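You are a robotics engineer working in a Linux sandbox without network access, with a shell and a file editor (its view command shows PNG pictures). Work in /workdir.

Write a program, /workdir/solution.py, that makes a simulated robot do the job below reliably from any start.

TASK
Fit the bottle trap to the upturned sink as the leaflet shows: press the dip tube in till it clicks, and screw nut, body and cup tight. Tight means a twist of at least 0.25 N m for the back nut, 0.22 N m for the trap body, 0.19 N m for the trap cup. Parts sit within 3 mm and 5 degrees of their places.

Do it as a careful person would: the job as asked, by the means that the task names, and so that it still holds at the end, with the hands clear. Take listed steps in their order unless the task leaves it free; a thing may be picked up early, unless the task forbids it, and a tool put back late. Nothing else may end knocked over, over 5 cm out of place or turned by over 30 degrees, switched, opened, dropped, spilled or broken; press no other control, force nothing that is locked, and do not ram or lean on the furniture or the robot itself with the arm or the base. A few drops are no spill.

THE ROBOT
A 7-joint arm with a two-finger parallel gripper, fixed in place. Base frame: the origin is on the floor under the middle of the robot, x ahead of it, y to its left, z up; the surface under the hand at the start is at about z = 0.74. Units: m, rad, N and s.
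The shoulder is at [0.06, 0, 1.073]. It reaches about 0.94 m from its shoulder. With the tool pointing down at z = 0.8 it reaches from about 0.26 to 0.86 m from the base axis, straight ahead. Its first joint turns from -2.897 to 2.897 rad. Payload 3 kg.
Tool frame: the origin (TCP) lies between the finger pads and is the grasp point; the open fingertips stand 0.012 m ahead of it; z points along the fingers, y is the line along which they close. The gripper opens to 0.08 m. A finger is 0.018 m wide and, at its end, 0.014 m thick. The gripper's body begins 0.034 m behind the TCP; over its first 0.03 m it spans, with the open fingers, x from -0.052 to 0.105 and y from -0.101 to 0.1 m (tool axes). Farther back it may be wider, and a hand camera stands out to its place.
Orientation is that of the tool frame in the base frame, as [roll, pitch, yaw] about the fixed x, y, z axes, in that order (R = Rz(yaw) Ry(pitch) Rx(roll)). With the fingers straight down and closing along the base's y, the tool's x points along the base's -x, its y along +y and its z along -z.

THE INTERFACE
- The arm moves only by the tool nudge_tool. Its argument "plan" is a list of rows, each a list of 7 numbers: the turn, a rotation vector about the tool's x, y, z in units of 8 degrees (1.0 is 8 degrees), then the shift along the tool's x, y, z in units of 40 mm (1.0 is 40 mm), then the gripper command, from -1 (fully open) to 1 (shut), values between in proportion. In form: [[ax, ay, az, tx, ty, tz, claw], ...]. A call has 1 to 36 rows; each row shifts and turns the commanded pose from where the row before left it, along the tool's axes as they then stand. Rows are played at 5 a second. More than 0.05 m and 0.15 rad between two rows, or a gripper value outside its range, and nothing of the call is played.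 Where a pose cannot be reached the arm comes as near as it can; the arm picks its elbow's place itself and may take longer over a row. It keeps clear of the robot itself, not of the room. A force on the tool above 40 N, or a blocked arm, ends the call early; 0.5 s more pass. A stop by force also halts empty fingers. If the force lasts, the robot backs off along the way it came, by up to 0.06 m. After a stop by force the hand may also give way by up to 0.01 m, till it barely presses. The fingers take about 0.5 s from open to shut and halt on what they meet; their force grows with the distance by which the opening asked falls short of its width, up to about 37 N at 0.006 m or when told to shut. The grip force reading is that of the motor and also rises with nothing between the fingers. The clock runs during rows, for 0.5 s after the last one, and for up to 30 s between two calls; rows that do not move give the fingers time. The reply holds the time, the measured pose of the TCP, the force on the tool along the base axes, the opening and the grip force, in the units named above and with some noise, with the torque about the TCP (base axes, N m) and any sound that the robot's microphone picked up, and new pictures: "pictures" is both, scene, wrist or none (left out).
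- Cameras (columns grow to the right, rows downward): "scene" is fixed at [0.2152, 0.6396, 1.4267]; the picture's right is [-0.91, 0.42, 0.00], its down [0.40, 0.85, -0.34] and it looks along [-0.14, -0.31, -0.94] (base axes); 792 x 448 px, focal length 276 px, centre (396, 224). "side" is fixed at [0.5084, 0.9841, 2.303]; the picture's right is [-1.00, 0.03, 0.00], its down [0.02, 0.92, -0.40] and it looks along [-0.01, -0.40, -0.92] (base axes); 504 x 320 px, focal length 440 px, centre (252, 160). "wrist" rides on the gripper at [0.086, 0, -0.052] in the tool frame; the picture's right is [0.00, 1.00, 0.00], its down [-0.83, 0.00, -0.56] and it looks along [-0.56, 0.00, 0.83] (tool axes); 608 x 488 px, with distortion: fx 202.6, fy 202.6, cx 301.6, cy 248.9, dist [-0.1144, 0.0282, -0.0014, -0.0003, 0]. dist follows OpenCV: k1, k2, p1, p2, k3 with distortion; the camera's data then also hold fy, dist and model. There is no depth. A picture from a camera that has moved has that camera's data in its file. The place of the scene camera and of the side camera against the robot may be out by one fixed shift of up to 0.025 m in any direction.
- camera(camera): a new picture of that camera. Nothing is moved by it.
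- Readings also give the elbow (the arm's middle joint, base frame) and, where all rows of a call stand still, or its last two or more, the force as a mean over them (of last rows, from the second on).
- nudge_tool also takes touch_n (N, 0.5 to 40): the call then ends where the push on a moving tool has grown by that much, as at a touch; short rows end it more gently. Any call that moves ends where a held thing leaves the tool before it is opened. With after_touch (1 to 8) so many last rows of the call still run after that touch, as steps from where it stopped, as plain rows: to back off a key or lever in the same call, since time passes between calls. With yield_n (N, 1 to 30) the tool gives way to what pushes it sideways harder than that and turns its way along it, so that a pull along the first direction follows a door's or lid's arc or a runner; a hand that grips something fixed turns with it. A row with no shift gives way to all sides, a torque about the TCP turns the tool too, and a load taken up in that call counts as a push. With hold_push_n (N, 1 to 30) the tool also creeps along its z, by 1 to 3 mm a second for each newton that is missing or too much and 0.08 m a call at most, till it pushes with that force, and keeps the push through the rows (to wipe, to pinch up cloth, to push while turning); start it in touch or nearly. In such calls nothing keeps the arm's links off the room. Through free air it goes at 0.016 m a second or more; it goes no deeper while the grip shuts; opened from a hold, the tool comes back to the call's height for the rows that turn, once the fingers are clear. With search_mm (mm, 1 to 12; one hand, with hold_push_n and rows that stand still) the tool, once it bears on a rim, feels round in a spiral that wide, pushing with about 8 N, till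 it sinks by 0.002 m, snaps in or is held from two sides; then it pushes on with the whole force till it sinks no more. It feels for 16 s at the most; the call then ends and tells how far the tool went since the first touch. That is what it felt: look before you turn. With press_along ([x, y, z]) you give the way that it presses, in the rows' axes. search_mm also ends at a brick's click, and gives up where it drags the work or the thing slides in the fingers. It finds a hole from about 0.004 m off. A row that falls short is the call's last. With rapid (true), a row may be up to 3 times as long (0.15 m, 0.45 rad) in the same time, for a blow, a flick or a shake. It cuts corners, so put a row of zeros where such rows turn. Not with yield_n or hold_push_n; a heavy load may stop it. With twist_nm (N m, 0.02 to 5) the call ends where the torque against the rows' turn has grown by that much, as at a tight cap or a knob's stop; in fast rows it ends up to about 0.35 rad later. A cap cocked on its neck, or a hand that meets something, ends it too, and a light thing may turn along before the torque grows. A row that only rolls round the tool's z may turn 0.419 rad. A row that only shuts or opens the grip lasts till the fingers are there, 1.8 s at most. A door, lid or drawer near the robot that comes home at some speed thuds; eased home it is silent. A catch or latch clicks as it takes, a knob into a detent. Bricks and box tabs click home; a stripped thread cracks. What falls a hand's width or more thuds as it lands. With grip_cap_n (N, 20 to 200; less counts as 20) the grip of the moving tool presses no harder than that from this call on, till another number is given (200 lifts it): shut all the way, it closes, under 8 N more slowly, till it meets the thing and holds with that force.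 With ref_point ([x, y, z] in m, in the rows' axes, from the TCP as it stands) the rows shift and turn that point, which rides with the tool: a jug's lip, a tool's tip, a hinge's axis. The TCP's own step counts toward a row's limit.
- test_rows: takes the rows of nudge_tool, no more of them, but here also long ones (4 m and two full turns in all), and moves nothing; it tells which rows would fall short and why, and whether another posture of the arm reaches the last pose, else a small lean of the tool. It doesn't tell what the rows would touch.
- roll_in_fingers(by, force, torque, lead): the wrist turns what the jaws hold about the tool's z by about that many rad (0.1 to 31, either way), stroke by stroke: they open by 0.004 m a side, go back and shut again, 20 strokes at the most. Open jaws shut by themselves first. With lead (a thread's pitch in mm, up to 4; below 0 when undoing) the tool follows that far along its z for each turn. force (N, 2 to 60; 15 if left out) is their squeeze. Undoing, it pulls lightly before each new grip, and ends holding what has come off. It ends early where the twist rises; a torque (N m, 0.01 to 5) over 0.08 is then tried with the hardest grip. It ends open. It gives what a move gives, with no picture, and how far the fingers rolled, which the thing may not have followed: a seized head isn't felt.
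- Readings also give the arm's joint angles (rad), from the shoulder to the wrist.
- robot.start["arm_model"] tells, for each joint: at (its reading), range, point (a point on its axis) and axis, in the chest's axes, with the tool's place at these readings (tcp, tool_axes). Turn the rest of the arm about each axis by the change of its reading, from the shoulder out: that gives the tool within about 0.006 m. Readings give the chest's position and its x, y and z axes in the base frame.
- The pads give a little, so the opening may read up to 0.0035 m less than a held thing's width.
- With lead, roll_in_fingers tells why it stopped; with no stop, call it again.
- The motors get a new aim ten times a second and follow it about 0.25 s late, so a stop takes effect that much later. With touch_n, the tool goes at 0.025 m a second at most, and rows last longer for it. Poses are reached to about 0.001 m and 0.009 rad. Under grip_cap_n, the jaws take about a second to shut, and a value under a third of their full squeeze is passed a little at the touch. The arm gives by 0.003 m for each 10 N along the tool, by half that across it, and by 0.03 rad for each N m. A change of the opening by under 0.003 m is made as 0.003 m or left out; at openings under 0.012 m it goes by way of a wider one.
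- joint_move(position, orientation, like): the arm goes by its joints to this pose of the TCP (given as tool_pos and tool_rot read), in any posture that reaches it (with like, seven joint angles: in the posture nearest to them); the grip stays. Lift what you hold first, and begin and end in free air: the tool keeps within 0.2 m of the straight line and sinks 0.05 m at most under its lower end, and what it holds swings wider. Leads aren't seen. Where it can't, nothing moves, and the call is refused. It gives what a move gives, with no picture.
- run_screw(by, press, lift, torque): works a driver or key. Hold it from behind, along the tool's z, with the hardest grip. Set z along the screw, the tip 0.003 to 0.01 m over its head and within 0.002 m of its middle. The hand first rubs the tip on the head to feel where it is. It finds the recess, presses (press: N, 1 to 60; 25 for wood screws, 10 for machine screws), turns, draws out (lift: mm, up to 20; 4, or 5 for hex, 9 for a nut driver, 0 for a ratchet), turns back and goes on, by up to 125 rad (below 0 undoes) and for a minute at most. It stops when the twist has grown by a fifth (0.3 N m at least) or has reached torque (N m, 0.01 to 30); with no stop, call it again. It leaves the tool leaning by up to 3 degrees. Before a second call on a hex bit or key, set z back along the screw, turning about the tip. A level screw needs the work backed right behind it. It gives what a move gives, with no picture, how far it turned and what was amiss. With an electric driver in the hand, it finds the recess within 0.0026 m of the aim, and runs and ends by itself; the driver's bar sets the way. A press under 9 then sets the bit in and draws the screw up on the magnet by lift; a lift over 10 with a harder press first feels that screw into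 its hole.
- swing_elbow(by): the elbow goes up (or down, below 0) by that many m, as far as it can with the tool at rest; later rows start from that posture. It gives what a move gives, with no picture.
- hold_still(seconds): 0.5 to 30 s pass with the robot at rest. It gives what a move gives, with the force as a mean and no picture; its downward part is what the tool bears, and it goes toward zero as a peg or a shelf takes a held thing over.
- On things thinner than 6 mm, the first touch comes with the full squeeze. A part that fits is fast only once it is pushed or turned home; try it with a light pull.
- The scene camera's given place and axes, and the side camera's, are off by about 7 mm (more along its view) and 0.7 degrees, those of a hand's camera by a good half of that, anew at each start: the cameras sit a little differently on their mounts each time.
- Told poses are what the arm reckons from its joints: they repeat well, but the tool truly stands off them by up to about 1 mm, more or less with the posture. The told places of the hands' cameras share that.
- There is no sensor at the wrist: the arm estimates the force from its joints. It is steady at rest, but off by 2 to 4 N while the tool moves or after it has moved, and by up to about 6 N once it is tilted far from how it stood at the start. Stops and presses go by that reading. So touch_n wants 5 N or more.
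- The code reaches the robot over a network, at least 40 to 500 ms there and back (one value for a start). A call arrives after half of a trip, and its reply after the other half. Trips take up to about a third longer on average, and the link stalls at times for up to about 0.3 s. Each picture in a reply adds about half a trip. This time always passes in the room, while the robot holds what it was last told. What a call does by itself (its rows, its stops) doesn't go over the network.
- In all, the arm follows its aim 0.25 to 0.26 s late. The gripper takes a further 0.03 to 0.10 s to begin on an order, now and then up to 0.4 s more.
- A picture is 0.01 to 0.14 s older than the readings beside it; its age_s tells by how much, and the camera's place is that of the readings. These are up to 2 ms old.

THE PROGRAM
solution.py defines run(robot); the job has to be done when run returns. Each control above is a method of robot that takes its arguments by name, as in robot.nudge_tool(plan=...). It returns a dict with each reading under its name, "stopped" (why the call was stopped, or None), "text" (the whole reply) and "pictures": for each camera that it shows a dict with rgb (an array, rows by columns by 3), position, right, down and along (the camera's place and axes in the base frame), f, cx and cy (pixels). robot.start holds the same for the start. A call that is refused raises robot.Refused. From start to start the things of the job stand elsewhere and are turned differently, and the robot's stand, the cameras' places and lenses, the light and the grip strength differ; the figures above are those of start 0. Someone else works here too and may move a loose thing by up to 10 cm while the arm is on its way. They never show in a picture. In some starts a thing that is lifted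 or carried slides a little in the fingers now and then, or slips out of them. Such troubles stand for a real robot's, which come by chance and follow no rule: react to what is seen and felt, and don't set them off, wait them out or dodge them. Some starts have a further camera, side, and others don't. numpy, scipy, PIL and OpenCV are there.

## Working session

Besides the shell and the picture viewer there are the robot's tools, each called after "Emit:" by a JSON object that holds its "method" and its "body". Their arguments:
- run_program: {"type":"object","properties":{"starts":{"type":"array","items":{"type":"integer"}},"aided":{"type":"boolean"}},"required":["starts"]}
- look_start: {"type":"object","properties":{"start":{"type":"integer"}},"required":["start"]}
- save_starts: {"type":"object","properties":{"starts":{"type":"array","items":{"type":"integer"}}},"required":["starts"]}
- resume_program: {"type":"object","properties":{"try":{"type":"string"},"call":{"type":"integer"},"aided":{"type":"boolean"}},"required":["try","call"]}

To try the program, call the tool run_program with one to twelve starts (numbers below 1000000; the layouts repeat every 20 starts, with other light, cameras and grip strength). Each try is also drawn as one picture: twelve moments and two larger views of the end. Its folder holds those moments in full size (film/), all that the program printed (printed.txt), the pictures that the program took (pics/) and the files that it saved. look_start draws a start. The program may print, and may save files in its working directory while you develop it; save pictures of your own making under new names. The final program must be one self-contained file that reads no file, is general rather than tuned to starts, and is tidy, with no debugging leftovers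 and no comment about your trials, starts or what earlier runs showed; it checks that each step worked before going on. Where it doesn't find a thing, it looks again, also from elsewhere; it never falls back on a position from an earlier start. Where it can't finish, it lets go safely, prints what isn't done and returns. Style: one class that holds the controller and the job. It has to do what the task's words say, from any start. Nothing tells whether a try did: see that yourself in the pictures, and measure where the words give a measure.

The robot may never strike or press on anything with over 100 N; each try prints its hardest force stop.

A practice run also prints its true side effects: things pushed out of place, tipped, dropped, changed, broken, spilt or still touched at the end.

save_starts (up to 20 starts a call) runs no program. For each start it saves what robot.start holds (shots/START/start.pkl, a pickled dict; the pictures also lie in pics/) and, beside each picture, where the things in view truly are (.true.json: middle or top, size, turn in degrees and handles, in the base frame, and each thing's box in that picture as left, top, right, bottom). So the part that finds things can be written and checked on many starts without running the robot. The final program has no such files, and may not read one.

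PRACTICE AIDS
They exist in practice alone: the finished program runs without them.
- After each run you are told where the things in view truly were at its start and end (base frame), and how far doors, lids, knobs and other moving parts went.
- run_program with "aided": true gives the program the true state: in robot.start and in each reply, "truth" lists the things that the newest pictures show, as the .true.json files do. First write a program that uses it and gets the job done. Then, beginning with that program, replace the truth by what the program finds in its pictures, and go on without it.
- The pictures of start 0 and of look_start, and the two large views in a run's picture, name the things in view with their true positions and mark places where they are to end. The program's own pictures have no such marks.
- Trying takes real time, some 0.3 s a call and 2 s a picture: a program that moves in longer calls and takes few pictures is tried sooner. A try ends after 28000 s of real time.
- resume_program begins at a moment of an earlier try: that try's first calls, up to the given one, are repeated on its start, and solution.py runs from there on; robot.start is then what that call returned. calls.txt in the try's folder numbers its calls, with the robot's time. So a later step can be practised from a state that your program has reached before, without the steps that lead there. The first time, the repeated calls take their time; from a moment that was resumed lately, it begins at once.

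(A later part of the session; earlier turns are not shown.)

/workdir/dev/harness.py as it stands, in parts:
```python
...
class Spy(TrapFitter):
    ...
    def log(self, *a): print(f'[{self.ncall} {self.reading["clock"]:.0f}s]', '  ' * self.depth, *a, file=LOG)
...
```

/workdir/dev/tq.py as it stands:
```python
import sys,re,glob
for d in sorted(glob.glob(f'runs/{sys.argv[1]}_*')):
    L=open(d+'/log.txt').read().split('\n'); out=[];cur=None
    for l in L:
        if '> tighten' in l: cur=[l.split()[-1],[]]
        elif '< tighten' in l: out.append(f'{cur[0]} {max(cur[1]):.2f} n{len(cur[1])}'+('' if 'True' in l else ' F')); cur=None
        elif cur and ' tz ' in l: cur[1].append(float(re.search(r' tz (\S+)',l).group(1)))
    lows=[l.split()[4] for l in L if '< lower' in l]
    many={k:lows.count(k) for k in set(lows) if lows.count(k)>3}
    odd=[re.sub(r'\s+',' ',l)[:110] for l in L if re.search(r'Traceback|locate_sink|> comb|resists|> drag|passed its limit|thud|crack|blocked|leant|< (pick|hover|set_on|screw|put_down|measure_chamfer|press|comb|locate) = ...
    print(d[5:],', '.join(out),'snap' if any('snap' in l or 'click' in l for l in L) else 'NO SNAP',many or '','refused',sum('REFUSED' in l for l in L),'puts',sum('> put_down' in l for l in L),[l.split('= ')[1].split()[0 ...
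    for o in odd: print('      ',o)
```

Emit:
{"method": "run_program", "body": {"starts": [110,111,112,113,114,115,116,117,118,119,120,121], "aided": false}}

```text
start 110: the program ran to its end; ended at 1018 s after 429 calls; force stops 0; side effects: none; picture: runs/065_start110/film.png
truly, at the start (base frame, m): upturned steel sink middle [0.46, 0.376, 0.807], turned 136.0 degrees; rubber seal middle [0.255, 0.579, 0.762], turned -41.0 degrees; plastic washer middle [0.172, 0.651, 0.762], turned -41.0 degrees; stepped gasket middle [0.217, 0.759, 0.757], turned -105.0 degrees; back nut middle [0.339, 0.548, 0.756], turned 60.0 degrees; trap body middle [0.499, 0.137, 0.776], turned -155.0 degrees; dip tube middle [0.581, 0.207, 0.764], turned 35.0 degrees; trap cup middle [0.799, 0.16, 0.778], turned -152.0 degrees; parts board middle [0.653, 0.139, 0.761], turned -41.0 degrees
truly, at the end (base frame, m): upturned steel sink middle [0.461, 0.377, 0.807], turned 135.0 degrees; rubber seal middle [0.461, 0.377, 0.83], turned -142.0 degrees; back nut middle [0.461, 0.377, 0.844], turned -106.0 degrees; trap body middle [0.459, 0.363, 0.909], turned -100.0 degrees; trap cup middle [0.461, 0.377, 0.969], turned 88.0 degrees; leaflet middle [0.602, 0.625, 0.873], turned -45.0 degrees
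seal: fitted
washer: fitted
nut: fitted
gasket: fitted
body: fitted
tube: fitted
cup: fitted
calls 429 pics 84 clock 1017.9 real 1252

start 111: the program ran to its end; ended at 900 s after 434 calls; force stops 0; side effects: none; picture: runs/065_start111/film.png
truly, at the start (base frame, m): upturned steel sink middle [0.383, 0.415, 0.807], turned -52.0 degrees; rubber seal middle [0.23, 0.605, 0.762], turned -45.0 degrees; plastic washer middle [0.152, 0.682, 0.762], turned -45.0 degrees; stepped gasket middle [0.098, 0.598, 0.757], turned -86.0 degrees; back nut middle [0.12, 0.77, 0.756], turned -79.0 degrees; trap body middle [0.573, 0.228, 0.777], turned 58.0 degrees; dip tube middle [0.761, 0.121, 0.764], turned -170.0 degrees; trap cup middle [0.68, 0.131, 0.778], turned -115.0 degrees; parts board middle [0.18, 0.633, 0.75], turned -45.0 degrees
truly, at the end (base frame, m): upturned steel sink middle [0.384, 0.416, 0.807], turned -49.0 degrees; rubber seal middle [0.384, 0.416, 0.83], turned -124.0 degrees; plastic washer middle [0.383, 0.415, 0.835], turned -22.0 degrees; stepped gasket middle [0.384, 0.417, 0.872], turned -45.0 degrees; back nut middle [0.384, 0.416, 0.844], turned -45.0 degrees; trap body middle [0.386, 0.403, 0.909], turned -80.0 degrees; dip tube middle [0.384, 0.416, 0.936], turned -3.0 degrees; trap cup middle [0.384, 0.416, 0.969], turned 141.0 degrees
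seal: fitted
washer: fitted
nut: fitted
gasket: fitted
body: fitted
tube: fitted
cup: fitted
calls 434 pics 79 clock 900.2 real 1169

start 112: the program ran to its end; ended at 1001 s after 490 calls; force stops 0; side effects: none; picture: runs/065_start112/film.png
truly, at the start (base frame, m): upturned steel sink middle [0.491, 0.37, 0.807], turned -50.0 degrees; rubber seal middle [0.326, 0.587, 0.762], turned -47.0 degrees; plastic washer middle [0.251, 0.668, 0.762], turned -47.0 degrees; stepped gasket middle [0.251, 0.565, 0.757], turned -8.0 degrees; back nut middle [0.394, 0.684, 0.759], turned 178.0 degrees; trap body middle [0.666, 0.174, 0.777], turned 34.0 degrees; dip tube middle [0.858, 0.29, 0.752], turned -114.0 degrees; trap cup middle [0.774, 0.094, 0.778], turned -13.0 degrees; parts board middle [0.277, 0.617, 0.75], turned -47.0 degrees
truly, at the end (base frame, m): upturned steel sink middle [0.492, 0.371, 0.807], turned -49.0 degrees; rubber seal middle [0.492, 0.371, 0.83], turned -128.0 degrees; plastic washer middle [0.491, 0.37, 0.835], turned -23.0 degrees; back nut middle [0.492, 0.371, 0.844], turned -41.0 degrees; trap body middle [0.489, 0.357, 0.909], turned -100.0 degrees; trap cup middle [0.492, 0.371, 0.969], turned -150.0 degrees
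seal: fitted
washer: fitted
nut: the nut is not where it was
nut: fitted
gasket: fitted
body: fitted
tube: fitted
cup: stopped in row 5: the held thing left the tool; the commanded pose is now the measured one
cup: fitted
calls 490 pics 99 clock 1001.3 real 1248

start 113: the program ran to its end; ended at 967 s after 482 calls; force stops 0; side effects: none; picture: runs/065_start113/film.png
truly, at the start (base frame, m): upturned steel sink middle [0.441, 0.226, 0.807], turned -72.0 degrees; rubber seal middle [0.265, 0.466, 0.762], turned -38.0 degrees; plastic washer middle [0.179, 0.534, 0.762], turned -38.0 degrees; stepped gasket middle [0.155, 0.464, 0.757], turned 29.0 degrees; back nut middle [0.346, 0.503, 0.759], turned 29.0 degrees; trap body middle [0.7, 0.087, 0.777], turned -141.0 degrees; dip tube middle [0.61, 0.051, 0.765], turned -96.0 degrees; trap cup middle [0.855, 0.025, 0.778], turned -68.0 degrees; parts board middle [0.213, 0.488, 0.75], turned -38.0 degrees
truly, at the end (base frame, m): upturned steel sink middle [0.442, 0.227, 0.807], turned -72.0 degrees; rubber seal middle [0.442, 0.227, 0.83], turned -159.0 degrees; back nut middle [0.442, 0.227, 0.844], turned -162.0 degrees; trap body middle [0.439, 0.213, 0.909], turned -100.0 degrees; trap cup middle [0.442, 0.227, 0.969], turned 131.0 degrees
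seal: fitted
washer: fitted
nut: fitted
gasket: fitted
body: fitted
tube: fitted
cup: fitted
calls 482 pics 78 clock 966.5 real 1284

start 114: the program ran to its end; ended at 1151 s after 468 calls; force stops 0; side effects: none; picture: runs/065_start114/film.png
truly, at the start (base frame, m): upturned steel sink middle [0.46, -0.121, 0.807], turned -85.0 degrees; rubber seal middle [0.497, 0.153, 0.762], turned -88.0 degrees; plastic washer middle [0.493, 0.263, 0.762], turned -88.0 degrees; stepped gasket middle [0.416, 0.218, 0.757], turned -123.0 degrees; back nut middle [0.621, 0.18, 0.759], turned 76.0 degrees; trap body middle [0.504, -0.32, 0.774], turned -152.0 degrees; dip tube middle [0.63, -0.519, 0.752], turned 5.0 degrees; trap cup middle [0.572, -0.444, 0.778], turned 83.0 degrees; parts board middle [0.48, 0.207, 0.75], turned -88.0 degrees
truly, at the end (base frame, m): upturned steel sink middle [0.461, -0.12, 0.807], turned -85.0 degrees; rubber seal middle [0.461, -0.12, 0.83], turned 152.0 degrees; back nut middle [0.461, -0.12, 0.844], turned -163.0 degrees; trap body middle [0.448, -0.125, 0.909], turned -161.0 degrees; trap cup middle [0.461, -0.12, 0.969], turned -78.0 degrees
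seal: fitted
washer: fitted
nut: fitted
gasket: the gasket is not where it was
gasket: fitted
body: fitted
tube: fitted
cup: fitted
calls 468 pics 95 clock 1150.9 real 1351

start 115: the program ran to its end; ended at 1126 s after 550 calls; force stops 0; side effects: none; picture: runs/065_start115/film.png
truly, at the start (base frame, m): upturned steel sink middle [0.467, -0.064, 0.807], turned -86.0 degrees; rubber seal middle [0.462, 0.198, 0.762], turned -91.0 degrees; plastic washer middle [0.464, 0.308, 0.762], turned -91.0 degrees; stepped gasket middle [0.564, 0.241, 0.757], turned 30.0 degrees; back nut middle [0.508, 0.392, 0.756], turned -24.0 degrees; trap body middle [0.544, -0.331, 0.777], turned -162.0 degrees; dip tube middle [0.525, -0.492, 0.764], turned 78.0 degrees; trap cup middle [0.449, -0.365, 0.778], turned -120.0 degrees; parts board middle [0.448, 0.254, 0.75], turned -91.0 degrees
truly, at the end (base frame, m): upturned steel sink middle [0.468, -0.063, 0.807], turned -85.0 degrees; rubber seal middle [0.467, -0.064, 0.83], turned 145.0 degrees; plastic washer middle [0.466, -0.063, 0.835], turned -92.0 degrees; back nut middle [0.468, -0.063, 0.844], turned 33.0 degrees; trap body middle [0.457, -0.072, 0.909], turned -140.0 degrees; trap cup middle [0.468, -0.063, 0.969], turned 101.0 degrees
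seal: the held thing left the tool; the commanded pose is now the measured one
seal: fitted
washer: fitted
nut: fitted
gasket: fitted
body: fitted
tube: fitted
cup: fitted
calls 550 pics 89 clock 1125.5 real 1456

start 116: the program ran to its end; ended at 1055 s after 479 calls; force stops 0; side effects: none; picture: runs/065_start116/film.png
truly, at the start (base frame, m): upturned steel sink middle [0.507, 0.326, 0.807], turned -49.0 degrees; rubber seal middle [0.358, 0.528, 0.762], turned -48.0 degrees; plastic washer middle [0.285, 0.611, 0.762], turned -48.0 degrees; stepped gasket middle [0.247, 0.542, 0.757], turned -98.0 degrees; back nut middle [0.459, 0.546, 0.759], turned -61.0 degrees; trap body middle [0.661, 0.193, 0.773], turned -72.0 degrees; dip tube middle [0.667, 0.082, 0.765], turned -81.0 degrees; trap cup middle [0.835, 0.161, 0.778], turned -31.0 degrees; parts board middle [0.31, 0.56, 0.75], turned -48.0 degrees
truly, at the end (base frame, m): upturned steel sink middle [0.507, 0.326, 0.807], turned -48.0 degrees; rubber seal middle [0.508, 0.327, 0.83], turned -138.0 degrees; plastic washer middle [0.506, 0.326, 0.835], turned -45.0 degrees; stepped gasket middle [0.507, 0.327, 0.872], turned -86.0 degrees; back nut middle [0.507, 0.326, 0.844], turned 79.0 degrees; trap body middle [0.504, 0.313, 0.909], turned -99.0 degrees; dip tube middle [0.507, 0.326, 0.936], turned -55.0 degrees; trap cup middle [0.507, 0.326, 0.969], turned 171.0 degrees
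seal: fitted
washer: fitted
nut: fitted
gasket: the gasket is not where it was
gasket: the held thing left the tool; the commanded pose is now the measured one
gasket: fitted
body: fitted
tube: fitted
cup: fitted
calls 479 pics 94 clock 1054.8 real 1330

start 117: the program ran to its end; ended at 866 s after 395 calls; force stops 0; side effects: none; picture: runs/065_start117/film.png
truly, at the start (base frame, m): upturned steel sink middle [0.381, 0.417, 0.807], turned -47.0 degrees; rubber seal middle [0.183, 0.589, 0.762], turned -42.0 degrees; plastic washer middle [0.101, 0.662, 0.762], turned -42.0 degrees; stepped gasket middle [0.121, 0.738, 0.757], turned 2.0 degrees; back nut middle [0.281, 0.641, 0.759], turned 124.0 degrees; trap body middle [0.518, 0.182, 0.774], turned 156.0 degrees; dip tube middle [0.616, 0.282, 0.765], turned -72.0 degrees; trap cup middle [0.709, 0.235, 0.778], turned 162.0 degrees; parts board middle [0.132, 0.614, 0.75], turned -42.0 degrees
truly, at the end (base frame, m): upturned steel sink middle [0.383, 0.417, 0.807], turned -46.0 degrees; rubber seal middle [0.383, 0.417, 0.83], turned 42.0 degrees; plastic washer middle [0.382, 0.416, 0.835], turned -20.0 degrees; back nut middle [0.383, 0.417, 0.844], turned -86.0 degrees; trap body middle [0.385, 0.403, 0.909], turned -81.0 degrees; dip tube middle [0.383, 0.417, 0.936], turned -37.0 degrees; trap cup middle [0.383, 0.417, 0.969], turned 45.0 degrees
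seal: fitted
washer: fitted
nut: fitted
gasket: fitted
body: fitted
tube: fitted
cup: fitted
calls 395 pics 78 clock 865.9 real 1114

start 118: the program ran to its end; ended at 1170 s after 543 calls; force stops 0; side effects: none; picture: runs/065_start118/film.png
truly, at the start (base frame, m): upturned steel sink middle [0.367, 0.391, 0.807], turned -38.0 degrees; rubber seal middle [0.197, 0.584, 0.762], turned -45.0 degrees; plastic washer middle [0.119, 0.662, 0.762], turned -45.0 degrees; stepped gasket middle [0.052, 0.608, 0.757], turned 111.0 degrees; back nut middle [0.129, 0.535, 0.759], turned -166.0 degrees; trap body middle [0.467, 0.129, 0.776], turned -178.0 degrees; dip tube middle [0.646, 0.264, 0.765], turned 22.0 degrees; trap cup middle [0.618, 0.169, 0.778], turned -9.0 degrees; parts board middle [0.148, 0.612, 0.75], turned -45.0 degrees
truly, at the end (base frame, m): upturned steel sink middle [0.368, 0.392, 0.807], turned -37.0 degrees; rubber seal middle [0.368, 0.392, 0.83], turned -146.0 degrees; plastic washer middle [0.368, 0.392, 0.835], turned -25.0 degrees; back nut middle [0.368, 0.392, 0.844], turned -27.0 degrees; trap body middle [0.37, 0.379, 0.909], turned -80.0 degrees; trap cup middle [0.368, 0.392, 0.97], turned -111.0 degrees; leaflet middle [0.573, 0.609, 0.873], turned -40.0 degrees
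seal: fitted
washer: fitted
nut: fitted
gasket: the gasket is not where it was
gasket: fitted
body: fitted
tube: fitted
cup: fitted
calls 543 pics 91 clock 1170.3 real 1543

start 119: the program ran to its end; ended at 883 s after 406 calls; force stops 0; side effects: none; picture: runs/065_start119/film.png
truly, at the start (base frame, m): upturned steel sink middle [0.48, 0.354, 0.807], turned -42.0 degrees; rubber seal middle [0.285, 0.509, 0.762], turned -53.0 degrees; plastic washer middle [0.22, 0.597, 0.762], turned -53.0 degrees; stepped gasket middle [0.331, 0.634, 0.757], turned 119.0 degrees; back nut middle [0.249, 0.418, 0.759], turned 170.0 degrees; trap body middle [0.614, 0.239, 0.77], turned 56.0 degrees; dip tube middle [0.676, 0.182, 0.764], turned -171.0 degrees; trap cup middle [0.834, 0.074, 0.778], turned 0.0 degrees; parts board middle [0.241, 0.544, 0.75], turned -53.0 degrees; leaflet middle [0.699, 0.518, 0.873], turned -47.0 degrees
truly, at the end (base frame, m): upturned steel sink middle [0.479, 0.356, 0.807], turned -41.0 degrees; rubber seal middle [0.48, 0.356, 0.83], turned -136.0 degrees; plastic washer middle [0.479, 0.356, 0.835], turned -54.0 degrees; stepped gasket middle [0.48, 0.356, 0.872], turned 55.0 degrees; back nut middle [0.479, 0.356, 0.844], turned -103.0 degrees; trap body middle [0.477, 0.342, 0.909], turned -100.0 degrees; dip tube middle [0.479, 0.356, 0.936], turned -9.0 degrees; trap cup middle [0.479, 0.356, 0.969], turned -137.0 degrees; leaflet middle [0.699, 0.518, 0.873], turned -47.0 degrees
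seal: fitted
washer: fitted
nut: fitted
gasket: fitted
body: fitted
tube: fitted
cup: fitted
calls 406 pics 78 clock 883.1 real 1167

start 120: the program ran to its end; ended at 911 s after 414 calls; force stops 0; side effects: none; picture: runs/065_start120/film.png
truly, at the start (base frame, m): upturned steel sink middle [0.502, 0.364, 0.807], turned 26.0 degrees; rubber seal middle [0.338, 0.563, 0.762], turned -45.0 degrees; plastic washer middle [0.26, 0.641, 0.762], turned -45.0 degrees; stepped gasket middle [0.224, 0.548, 0.757], turned 44.0 degrees; back nut middle [0.408, 0.692, 0.756], turned -62.0 degrees; trap body middle [0.739, 0.215, 0.777], turned 6.0 degrees; dip tube middle [0.897, 0.195, 0.761], turned -46.0 degrees; trap cup middle [0.812, 0.074, 0.778], turned 148.0 degrees; parts board middle [0.288, 0.591, 0.75], turned -45.0 degrees
truly, at the end (base frame, m): upturned steel sink middle [0.505, 0.365, 0.807], turned 27.0 degrees; rubber seal middle [0.504, 0.364, 0.83], turned -127.0 degrees; back nut middle [0.505, 0.365, 0.844], turned -126.0 degrees; trap body middle [0.502, 0.351, 0.909], turned -100.0 degrees; dip tube middle [0.505, 0.365, 0.936], turned -52.0 degrees; trap cup middle [0.505, 0.365, 0.969], turned 25.0 degrees
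seal: fitted
washer: fitted
nut: fitted
gasket: fitted
body: fitted
tube: fitted
cup: fitted
calls 414 pics 79 clock 911.1 real 1187

start 121: the program ran to its end; ended at 952 s after 462 calls; force stops 0; side effects: none; picture: runs/065_start121/film.png
truly, at the start (base frame, m): upturned steel sink middle [0.382, 0.369, 0.807], turned 142.0 degrees; rubber seal middle [0.246, 0.601, 0.762], turned -46.0 degrees; plastic washer middle [0.17, 0.681, 0.762], turned -46.0 degrees; stepped gasket middle [0.12, 0.592, 0.757], turned -108.0 degrees; back nut middle [0.168, 0.794, 0.756], turned 81.0 degrees; trap body middle [0.844, 0.218, 0.771], turned 3.0 degrees; dip tube middle [0.575, 0.177, 0.765], turned 63.0 degrees; trap cup middle [0.695, 0.176, 0.778], turned 64.0 degrees; parts board middle [0.632, 0.189, 0.761], turned -44.0 degrees
truly, at the end (base frame, m): upturned steel sink middle [0.383, 0.37, 0.807], turned 143.0 degrees; rubber seal middle [0.382, 0.37, 0.83], turned 55.0 degrees; back nut middle [0.383, 0.37, 0.844], turned 133.0 degrees; trap body middle [0.385, 0.357, 0.909], turned -80.0 degrees; trap cup middle [0.383, 0.37, 0.969], turned -49.0 degrees
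seal: fitted
washer: fitted
nut: fitted
gasket: fitted
body: the held thing left the tool; the commanded pose is now the measured one
body: fitted
tube: fitted
cup: fitted
calls 462 pics 83 clock 951.6 real 1278
```

```bash
cd /workdir && python dev/tq.py 065 | cut -c1-190
```

```text
065_start110 nut 0.66 n7, body 0.93 n18, cup 0.76 n4 snap  refused 0 puts 2 ['0.098', '1.191']
065_start111 nut 0.82 n2, body 0.74 n2, cup 0.24 n8 F, cup 1.08 n7 snap {'149.000': 5} refused 1 puts 1 ['1.190']
065_start112 nut 0.71 n6, body 0.67 n14, cup 0.79 n12 snap  refused 0 puts 3 ['0.503', '1.257']
       [90 173s] < pick = RAISED RuntimeError('the nut is not where it was') (4s)
       [420 861s] < pick = RAISED RuntimeError('stopped in row 5: the held thing left the tool; the commanded pose is
065_start113 nut 0.64 n4, body 0.57 n16, cup 0.96 n6 snap {'149.000': 27} refused 0 puts 1 ['1.230']
065_start114 nut 0.68 n5, body 0.59 n6, cup 1.05 n9 snap  refused 0 puts 3 ['1.412']
       [159 400s] < pick = RAISED RuntimeError('the gasket is not where it was') (4s)
065_start115 nut 0.72 n4, body 0.73 n19, cup 0.39 n17 F, cup 0.85 n6 snap {'149.000': 26} refused 0 puts 2 ['0.128', '1.786']
       [41 107s] < hover = RAISED RuntimeError('the held thing left the tool; the commanded pose is now the measured 
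       [41 107s] < set_on = RAISED RuntimeError('the held thing left the tool; the commanded pose is now the measured
065_start116 nut 0.67 n7, body 0.63 n12, cup 0.55 n15 snap  refused 0 puts 2 ['1.044']
       [162 376s] < pick = RAISED RuntimeError('the gasket is not where it was') (5s)
       [186 425s] < hover = RAISED RuntimeError('the held thing left the tool; the commanded pose is now the measured
       [186 425s] < set_on = RAISED RuntimeError('the held thing left the tool; the commanded pose is now the measure
065_start117 nut 0.71 n4, body 0.73 n8, cup 0.66 n4 snap  refused 1 puts 1 ['1.274']
065_start118 nut 0.67 n3, body 0.84 n20, cup 0.59 n7 snap {'149.000': 28} refused 0 puts 2 ['-0.025', '1.355']
       [157 374s] < pick = RAISED RuntimeError('the gasket is not where it was') (4s)
065_start119 nut 0.93 n5, body 0.73 n22, cup 0.82 n2 snap  refused 0 puts 1 ['0.966']
065_start120 nut 0.80 n3, body 0.85 n13, cup 0.98 n4 snap  refused 1 puts 1 ['1.186']
065_start121 nut 0.58 n4, body 0.12 n8 F, body 0.69 n13, cup 0.69 n23 snap  refused 0 puts 1 ['1.280']
       [249 512s] < hover = RAISED RuntimeError('the held thing left the tool; the commanded pose is now the measured
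       [249 512s] < set_on = RAISED RuntimeError('the held thing left the tool; the commanded pose is now the measure
```

```bash
cd /workdir && cat > dev/tubeprobe.py <<'E'
import sys,re,glob,numpy as np
for r in sys.argv[1:]:
  for d in sorted(glob.glob(f'runs/{r}_*')):
    L=open(d+'/log.txt').read().split('\n')
    idx=[i for i,l in enumerate(L) if '> set_on tube' in l]
    if not idx: continue
    i=idx[-1]; j=next(k for k in range(i,len(L)) if '< set_on' in L[k]); S=L[i:j]
    load=[l for l in S if 'check_load' in l][-1]; lows=[float(l.split('= ')[1].split()[0]) for l in S if '< lower' in l]
    ps=[np.array(re.search(r' p \[(.*?)\]',S[k-1]).group(1).split(),float) for k,l in enumerate(S) if '< lower' in l]
    q=[l for l in S if ' q ' in l][-1].split(' q ')[1][:38]
    print(d[5:].replace('_start',':'),len(lows),'%.0f'%lows[0],re.sub(r'\s+',' ',load[load.index('load ['):-5]),(ps[-1]-ps[0])[:2].round(1),re.search(r'op (\S+)',S[-2] if ' op ' in S[-2] else [l for l in S if ' op ' in l][0]).group(1) if 0 else '')
E
python dev/tubeprobe.py 055 056 063 065 | awk '$2>1' ; python dev/tubeprobe.py 054 055 056 063 065 | awk '{print $2}' | sort -n | uniq -c | tr '\n' ';'; echo;  python dev/tubeprobe.py 065 | awk '$2==1'
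```

```text
055:63 16 167 load [76.3 -0.9 46.1] axis [-89.1 1.9 -45.4] [ 1.5 -0.5] 
055:69 4 165 load [76.2 -0. 53.3] axis [-84.6 0. -53.3] [-1.6  0.6] 
055:70 28 168 load [76.3 0.7 46.2] axis [-89.1 -1.3 -45.4] [ 1.2 -3.5] 
056:78 16 167 load [81. -0.7 39.1] axis [-92.7 1.5 -37.5] [ 1.3 -1.7] 
056:83 17 170 load [79.3 -0.9 45.9] axis [-89.1 1.8 -45.4] [ 1.9 -0.4] 
063:101 2 167 load [83.2 -0.3 34.3] axis [-95.6 0.6 -29.2] [1.8 0.8] 
063:98 2 167 load [77.6 0.2 48.6] axis [-89.1 -0.2 -45.4] [ 1.1 -0.2] 
063:99 16 166 load [76.9 -0.8 51. ] axis [-89.1 1.1 -45.4] [ 1.4 -1.8] 
065:111 5 166 load [78.7 1.5 43.1] axis [-89.1 -2.8 -45.4] [-1.2 -1. ] 
065:113 27 167 load [80. -0.8 38.9] axis [-92.7 1.6 -37.5] [ 0.7 -1.8] 
065:115 26 167 load [82.7 -0.9 30.9] axis [-95.6 1.7 -29.2] [-0.3 -3. ] 
065:118 28 167 load [76.7 2.1 48.9] axis [-89. -4.1 -45.4] [ 2.8 -3.2] 
065:121 2 167 load [82.5 -0.2 33.8] axis [-95.6 0.3 -29.2] [ 1.9 -0.7] 
     45 1;      3 2;      1 4;      1 5;      1 15;      3 16;      1 17;      1 26;      1 27;      2 28;
065:110 1 150 load [81.1 0.6 39.7] axis [-92.7 -0.8 -37.5] [0. 0.] 
065:112 1 149 load [81.2 -0.7 39.3] axis [-92.7 1.1 -37.5] [0. 0.] 
065:114 1 149 load [78.6 -0.1 46.1] axis [-89.1 0.3 -45.4] [0. 0.] 
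065:116 1 150 load [77.8 -0.4 45.9] axis [-89.1 0.6 -45.4] [0. 0.] 
065:117 1 149 load [83.3 -0.2 34.2] axis [-95.6 0.5 -29.2] [0. 0.] 
065:119 1 149 load [78. -0.3 46.1] axis [-89.1 0.4 -45.4] [0. 0.] 
065:120 1 149 load [79. -0.1 42.7] axis [-89.1 0.1 -45.4] [0. 0.] 
```

```bash
cd /workdir && grep -n "> set_on tube" -A400 runs/065_start118/log.txt | sed -n '1,/< set_on/p' | grep -E "touch_n|check_load|track" | sed -E 's/ +/ /g; s/stopped in row ([0-9]+).*/STOP \1/; s/ q .*(STOP.*)/ \1/; s/\{.touch_n.: 6\}//' | cut -c1-150 | head -36; ls runs/065_start118 | grep load_tube
```

```text
645-[376 850s] < check_load view = None tube at [ 367.8 392.8 1037.5] tilt 1.0 load [76.9 1.9 48.9] axis [-89. -3.8 -45.4] (0s)
646-[376 850s] < track_stack [view] = True sink at [368.4 392.7 807. ] tilt 0.0 axis [368.4 392.7 740. ] (0s)
649-[378 853s] < check_load view = None tube at [ 368. 392.5 1015.1] tilt 0.4 load [76.7 2.1 48.9] axis [-89. -4.1 -45.4] (0s)
650-[378 853s] < track_stack [view] = True sink at [368.4 392.7 807. ] tilt 0.0 axis [368.4 392.7 740. ] (0s)
653-[380 863s] . nudge 36  p [ 374.7 386.9 1014.9] e [-0.4 -0. 0.2] F [-2.4 -1. 2. ] tz -0.03 op 23.2 q 0.50 0.21 0.05 2.09 0.91 1.55 -2.46 
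654-[381 868s] . nudge 35  p [374.9 387.2 998. ] e [-0.2 0.2 0. ] F [-1.3 -0.3 2.7] tz 0.09 op 23.2 STOP 20
658-[384 872s] . nudge 22  p [376.5 386.4 997.9] e [ 0.2 -0.5 -0. ] F [-2.4 -1.1 2.8] tz -0.21 op 23.2 STOP 7
662-[387 876s] . nudge 22  p [376.2 388. 997.9] e [ 0.5 -0. -0. ] F [-1.3 0. 3.5] tz 0.02 op 23.2 STOP 6
666-[390 880s] . nudge 22  p [374.5 388.1 998. ] e [ 0. 0.1 -0. ] F [-2.9 -0.9 4.4] tz -0.07 op 23.2 STOP 6
670-[393 884s] . nudge 22  p [373.8 386.9 998.1] e [-0. 0. 0.] F [-1.1 -0.6 3.5] tz -0.03 op 23.2 STOP 6
674-[396 888s] . nudge 22  p [374.2 385.7 998.2] e [-0.2 -0.1 0. ] F [-2.7 0.5 3.7] tz 0.07 op 23.2 STOP 6
678-[399 892s] . nudge 22  p [375.6 385.9 997.7] e [-0.1 0.1 0. ] F [-3. -0.6 2.8] tz -0.06 op 23.0 STOP 7
682-[402 896s] . nudge 22  p [377.4 386.9 997.7] e [-0.2 -0. 0. ] F [-2.4 -1. 3. ] tz -0.13 op 23.0 STOP 6
686-[405 900s] . nudge 22  p [377.2 387.9 998.1] e [ 0.1 -0.5 0. ] F [-1.9 -0.5 3.6] tz -0.14 op 23.0 STOP 6
690-[408 904s] . nudge 22  p [375.6 388.9 998.2] e [-0.2 -0.4 0. ] F [-2.1 -0.5 3.2] tz 0.00 op 23.0 STOP 7
694-[411 908s] . nudge 22  p [374.5 389.3 998.1] e [ 0.2 -0. 0. ] F [-2.8 0.3 2.9] tz 0.02 op 23.0 STOP 6
698-[414 912s] . nudge 22  p [373.2 388.2 998.3] e [ 0.2 -0.2 0. ] F [-2.1 1.1 2.8] tz 0.16 op 23.0 STOP 6
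702-[417 916s] . nudge 22  p [372.8 387. 998.3] e [ 0.2 0.1 -0. ] F [-2.5 0.1 3.2] tz -0.04 op 23.0 STOP 6
706-[420 920s] . nudge 23  p [372.9 385.4 998.7] e [-0.1 -0.1 -0. ] F [-3. -0.1 2.7] tz 0.01 op 23.0 STOP 6
710-[423 924s] . nudge 22  p [374.4 384.3 998.5] e [ 0.1 -0.2 0. ] F [-3.5 -1.4 2.6] tz -0.02 op 23.0 STOP 7
714-[426 928s] . nudge 22  p [375.5 384.9 998.1] e [-0.4 0.4 0. ] F [-2.7 -1.4 2.2] tz -0.04 op 23.0 STOP 7
718-[429 932s] . nudge 22  p [376.9 385.2 997.1] e [-0.2 -0.2 0. ] F [-4.4 -1.3 0.9] tz -0.12 op 23.0 STOP 8
722-[432 936s] . nudge 22  p [379. 387.1 998.1] e [ 0.1 0.2 -0. ] F [-4.5 -0.6 2. ] tz -0.21 op 23.0 STOP 6
726-[435 940s] . nudge 22  p [378.2 388.5 998.2] e [-0.1 -0.3 0. ] F [-3.1 0.1 2.5] tz 0.03 op 23.0 STOP 6
730-[438 944s] . nudge 22  p [377.5 389.8 998.2] e [ 0.5 -0.4 -0. ] F [-3.4 -0.2 3.6] tz -0.03 op 23.0 STOP 6
734-[441 948s] . nudge 22  p [375. 389.8 998.2] e [-0.1 -0.9 0. ] F [-2.6 0.7 3.1] tz 0.13 op 23.0 STOP 7
738-[444 952s] . nudge 22  p [373.8 389.3 998.1] e [ 0.7 -0.9 0. ] F [-1.7 -0.3 4.4] tz 0.03 op 23.0 STOP 5
742-[447 956s] . nudge 22  p [372.3 388.5 998.2] e [ 0.5 -0.3 0. ] F [-3.3 -0.5 3.8] tz 0.01 op 23.0 STOP 6
746-[450 960s] . nudge 22  p [371.5 386.6 998.5] e [ 0.2 -0.3 0. ] F [-3.4 -0.8 3.4] tz 0.00 op 23.0 STOP 6
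750-[453 964s] . nudge 23  p [372.2 384.6 998.4] e [ 0.4 -0.4 0. ] F [-2. -0.7 2.7] tz -0.02 op 23.0 STOP 7
754-[456 968s] . nudge 22  p [373.8 383.6 998.3] e [ 0.6 -0. -0. ] F [-3.1 -1.1 2.7] tz -0.11 op 23.0 STOP 7
758-[459 972s] . nudge 23  p [375.4 382.9 998.3] e [ 0.3 -0.2 -0. ] F [-3.5 0. 2.2] tz 0.00 op 23.0 STOP 7
762-[462 980s] . nudge 22  p [377.7 384. 980.8] e [0.6 0.4 0.9] F [-2.5 2. 6.3] tz 0.30 op 23.0 q 0.46 0.28 0.10 2.10 0.90 1.51 -2.51 
o046_load_tube.jpg
o047_load_tube.jpg
o048_load_tube.jpg
o051_load_tube.jpg
o052_load_tube.jpg
o053_load_tube.jpg
o054_load_tube.jpg
```

```bash
cd /workdir; ls; ls src; wc -l src/*.py; python dev/tubeprobe.py 055 056 063 065 | tail -70
```

```text
dev
pics
runs
shots
solution.py
src
start0
10_head.py
20_init.py
30_pictures.py
40_finding.py
50_arm.py
60_looking.py
70_handling.py
80_job.py
90_run.py
  313 src/10_head.py
   46 src/20_init.py
  171 src/30_pictures.py
  184 src/40_finding.py
  238 src/50_arm.py
  212 src/60_looking.py
  356 src/70_handling.py
  339 src/80_job.py
    4 src/90_run.py
 1863 total
055:62 1 149 load [78.6 -0.5 45.7] axis [-89.1 0.9 -45.4] [0. 0.] 
055:63 16 167 load [76.3 -0.9 46.1] axis [-89.1 1.9 -45.4] [ 1.5 -0.5] 
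055:64 1 150 load [79. -0.3 46.4] axis [-89.1 0.5 -45.4] [0. 0.] 
055:65 1 149 load [82.4 0.4 31.7] axis [-95.6 -0.5 -29.2] [0. 0.] 
055:66 1 149 load [78.2 -0.9 46.4] axis [-89.1 1.5 -45.4] [0. 0.] 
055:67 1 148 load [80. 0.2 38.6] axis [-92.7 -0.1 -37.5] [0. 0.] 
055:68 1 149 load [78.7 1.7 46.6] axis [-89. -3.3 -45.4] [0. 0.] 
055:69 4 165 load [76.2 -0. 53.3] axis [-84.6 0. -53.3] [-1.6  0.6] 
055:70 28 168 load [76.3 0.7 46.2] axis [-89.1 -1.3 -45.4] [ 1.2 -3.5] 
055:71 1 149 load [78.6 0.1 43.5] axis [-89.1 -0.1 -45.4] [0. 0.] 
055:72 1 150 load [77.8 -0.1 48.8] axis [-89.1 0.2 -45.4] [0. 0.] 
055:73 1 149 load [81.2 -0.8 39.2] axis [-92.7 1.5 -37.5] [0. 0.] 
056:74 1 149 load [78.3 0. 45.8] axis [-89.1 -0. -45.4] [0. 0.] 
056:75 1 149 load [80.4 -0.3 42.1] axis [-92.7 0.2 -37.5] [0. 0.] 
056:76 1 149 load [77.8 -0.6 46.7] axis [-89.1 1. -45.4] [0. 0.] 
056:77 1 150 load [82.7 -0.5 34.4] axis [-95.6 0.7 -29.2] [0. 0.] 
056:78 16 167 load [81. -0.7 39.1] axis [-92.7 1.5 -37.5] [ 1.3 -1.7] 
056:79 1 149 load [78.6 1. 46.1] axis [-89.1 -1.9 -45.4] [0. 0.] 
056:80 1 149 load [79.3 -0.5 43.2] axis [-89.1 0.8 -45.4] [0. 0.] 
056:81 1 149 load [83.9 -0.8 34. ] axis [-95.6 1.1 -29.2] [0. 0.] 
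056:82 1 149 load [78.2 -0.8 46.4] axis [-89.1 1.3 -45.4] [0. 0.] 
056:83 17 170 load [79.3 -0.9 45.9] axis [-89.1 1.8 -45.4] [ 1.9 -0.4] 
056:84 1 149 load [79.2 -1. 46. ] axis [-89.1 1.7 -45.4] [0. 0.] 
056:85 1 149 load [82.8 -0.2 32.4] axis [-95.6 0.4 -29.2] [0. 0.] 
063:101 2 167 load [83.2 -0.3 34.3] axis [-95.6 0.6 -29.2] [1.8 0.8] 
063:102 1 149 load [76.4 -0.1 53. ] axis [-85.6 0.2 -51.7] [0. 0.] 
063:103 1 149 load [78.9 -1.4 46.4] axis [-89.1 2.5 -45.4] [0. 0.] 
063:104 1 149 load [78.9 -0.9 46.3] axis [-89.1 1.2 -45.4] [0. 0.] 
063:105 1 149 load [82.7 0.7 31.8] axis [-95.6 -1.1 -29.2] [0. 0.] 
063:106 1 149 load [78.3 -0.9 46.5] axis [-89.1 1.5 -45.4] [0. 0.] 
063:107 1 149 load [80.2 0.4 39.6] axis [-92.7 -0.4 -37.5] [0. 0.] 
063:108 1 150 load [80.8 1.1 39.2] axis [-92.7 -2. -37.5] [0. 0.] 
063:109 1 149 load [77.7 -0.8 46.3] axis [-89.1 1.3 -45.4] [0. 0.] 
063:98 2 167 load [77.6 0.2 48.6] axis [-89.1 -0.2 -45.4] [ 1.1 -0.2] 
063:99 16 166 load [76.9 -0.8 51. ] axis [-89.1 1.1 -45.4] [ 1.4 -1.8] 
065:110 1 150 load [81.1 0.6 39.7] axis [-92.7 -0.8 -37.5] [0. 0.] 
065:111 5 166 load [78.7 1.5 43.1] axis [-89.1 -2.8 -45.4] [-1.2 -1. ] 
065:112 1 149 load [81.2 -0.7 39.3] axis [-92.7 1.1 -37.5] [0. 0.] 
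065:113 27 167 load [80. -0.8 38.9] axis [-92.7 1.6 -37.5] [ 0.7 -1.8] 
065:114 1 149 load [78.6 -0.1 46.1] axis [-89.1 0.3 -45.4] [0. 0.] 
065:115 26 167 load [82.7 -0.9 30.9] axis [-95.6 1.7 -29.2] [-0.3 -3. ] 
065:116 1 150 load [77.8 -0.4 45.9] axis [-89.1 0.6 -45.4] [0. 0.] 
065:117 1 149 load [83.3 -0.2 34.2] axis [-95.6 0.5 -29.2] [0. 0.] 
065:118 28 167 load [76.7 2.1 48.9] axis [-89. -4.1 -45.4] [ 2.8 -3.2] 
065:119 1 149 load [78. -0.3 46.1] axis [-89.1 0.4 -45.4] [0. 0.] 
065:120 1 149 load [79. -0.1 42.7] axis [-89.1 0.1 -45.4] [0. 0.] 
065:121 2 167 load [82.5 -0.2 33.8] axis [-95.6 0.3 -29.2] [ 1.9 -0.7] 
```

```bash
cd /workdir; cat dev/tubeprobe.py; cat dev/mk.sh; cat dev/tq.py
```

```text
import sys,re,glob,numpy as np
for r in sys.argv[1:]:
  for d in sorted(glob.glob(f'runs/{r}_*')):
    L=open(d+'/log.txt').read().split('\n')
    idx=[i for i,l in enumerate(L) if '> set_on tube' in l]
    if not idx: continue
    i=idx[-1]; j=next(k for k in range(i,len(L)) if '< set_on' in L[k]); S=L[i:j]
    load=[l for l in S if 'check_load' in l][-1]; lows=[float(l.split('= ')[1].split()[0]) for l in S if '< lower' in l]
    ps=[np.array(re.search(r' p \[(.*?)\]',S[k-1]).group(1).split(),float) for k,l in enumerate(S) if '< lower' in l]
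    q=[l for l in S if ' q ' in l][-1].split(' q ')[1][:38]
    print(d[5:].replace('_start',':'),len(lows),'%.0f'%lows[0],re.sub(r'\s+',' ',load[load.index('load ['):-5]),(ps[-1]-ps[0])[:2].round(1),re.search(r'op (\S+)',S[-2] if ' op ' in S[-2] else [l for l in S if ' op ' in l][0]).group(1) if 0 else '')
# mk.sh [resume-state|-] [stop-after]
cd /workdir; cat src/*.py dev/harness.py > solution.py
[ -n "$1" ] && [ "$1" != - ] && sed -i "s#^RESUME = None#RESUME = '$(realpath $1)'#" solution.py
[ -n "$2" ] && sed -i "s#^STOP_AFTER = None#STOP_AFTER = '$2'#" solution.py
python -c "import solution" && rm -f log.txt
import sys,re,glob
for d in sorted(glob.glob(f'runs/{sys.argv[1]}_*')):
    L=open(d+'/log.txt').read().split('\n'); out=[];cur=None
    for l in L:
        if '> tighten' in l: cur=[l.split()[-1],[]]
        elif '< tighten' in l: out.append(f'{cur[0]} {max(cur[1]):.2f} n{len(cur[1])}'+('' if 'True' in l else ' F')); cur=None
        elif cur and ' tz ' in l: cur[1].append(float(re.search(r' tz (\S+)',l).group(1)))
    lows=[l.split()[4] for l in L if '< lower' in l]
    many={k:lows.count(k) for k in set(lows) if lows.count(k)>3}
    odd=[re.sub(r'\s+',' ',l)[:110] for l in L if re.search(r'Traceback|locate_sink|> comb|resists|> drag|passed its limit|thud|crack|blocked|leant|< (pick|hover|set_on|screw|put_down|measure_chamfer|press|comb|locate) = RAISED',l)]
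    print(d[5:],', '.join(out),'snap' if any('snap' in l or 'click' in l for l in L) else 'NO SNAP',many or '','refused',sum('REFUSED' in l for l in L),'puts',sum('> put_down' in l for l in L),[l.split('= ')[1].split()[0] for l in L if 'chamfer view' in l])
    for o in odd: print('      ',o)
```

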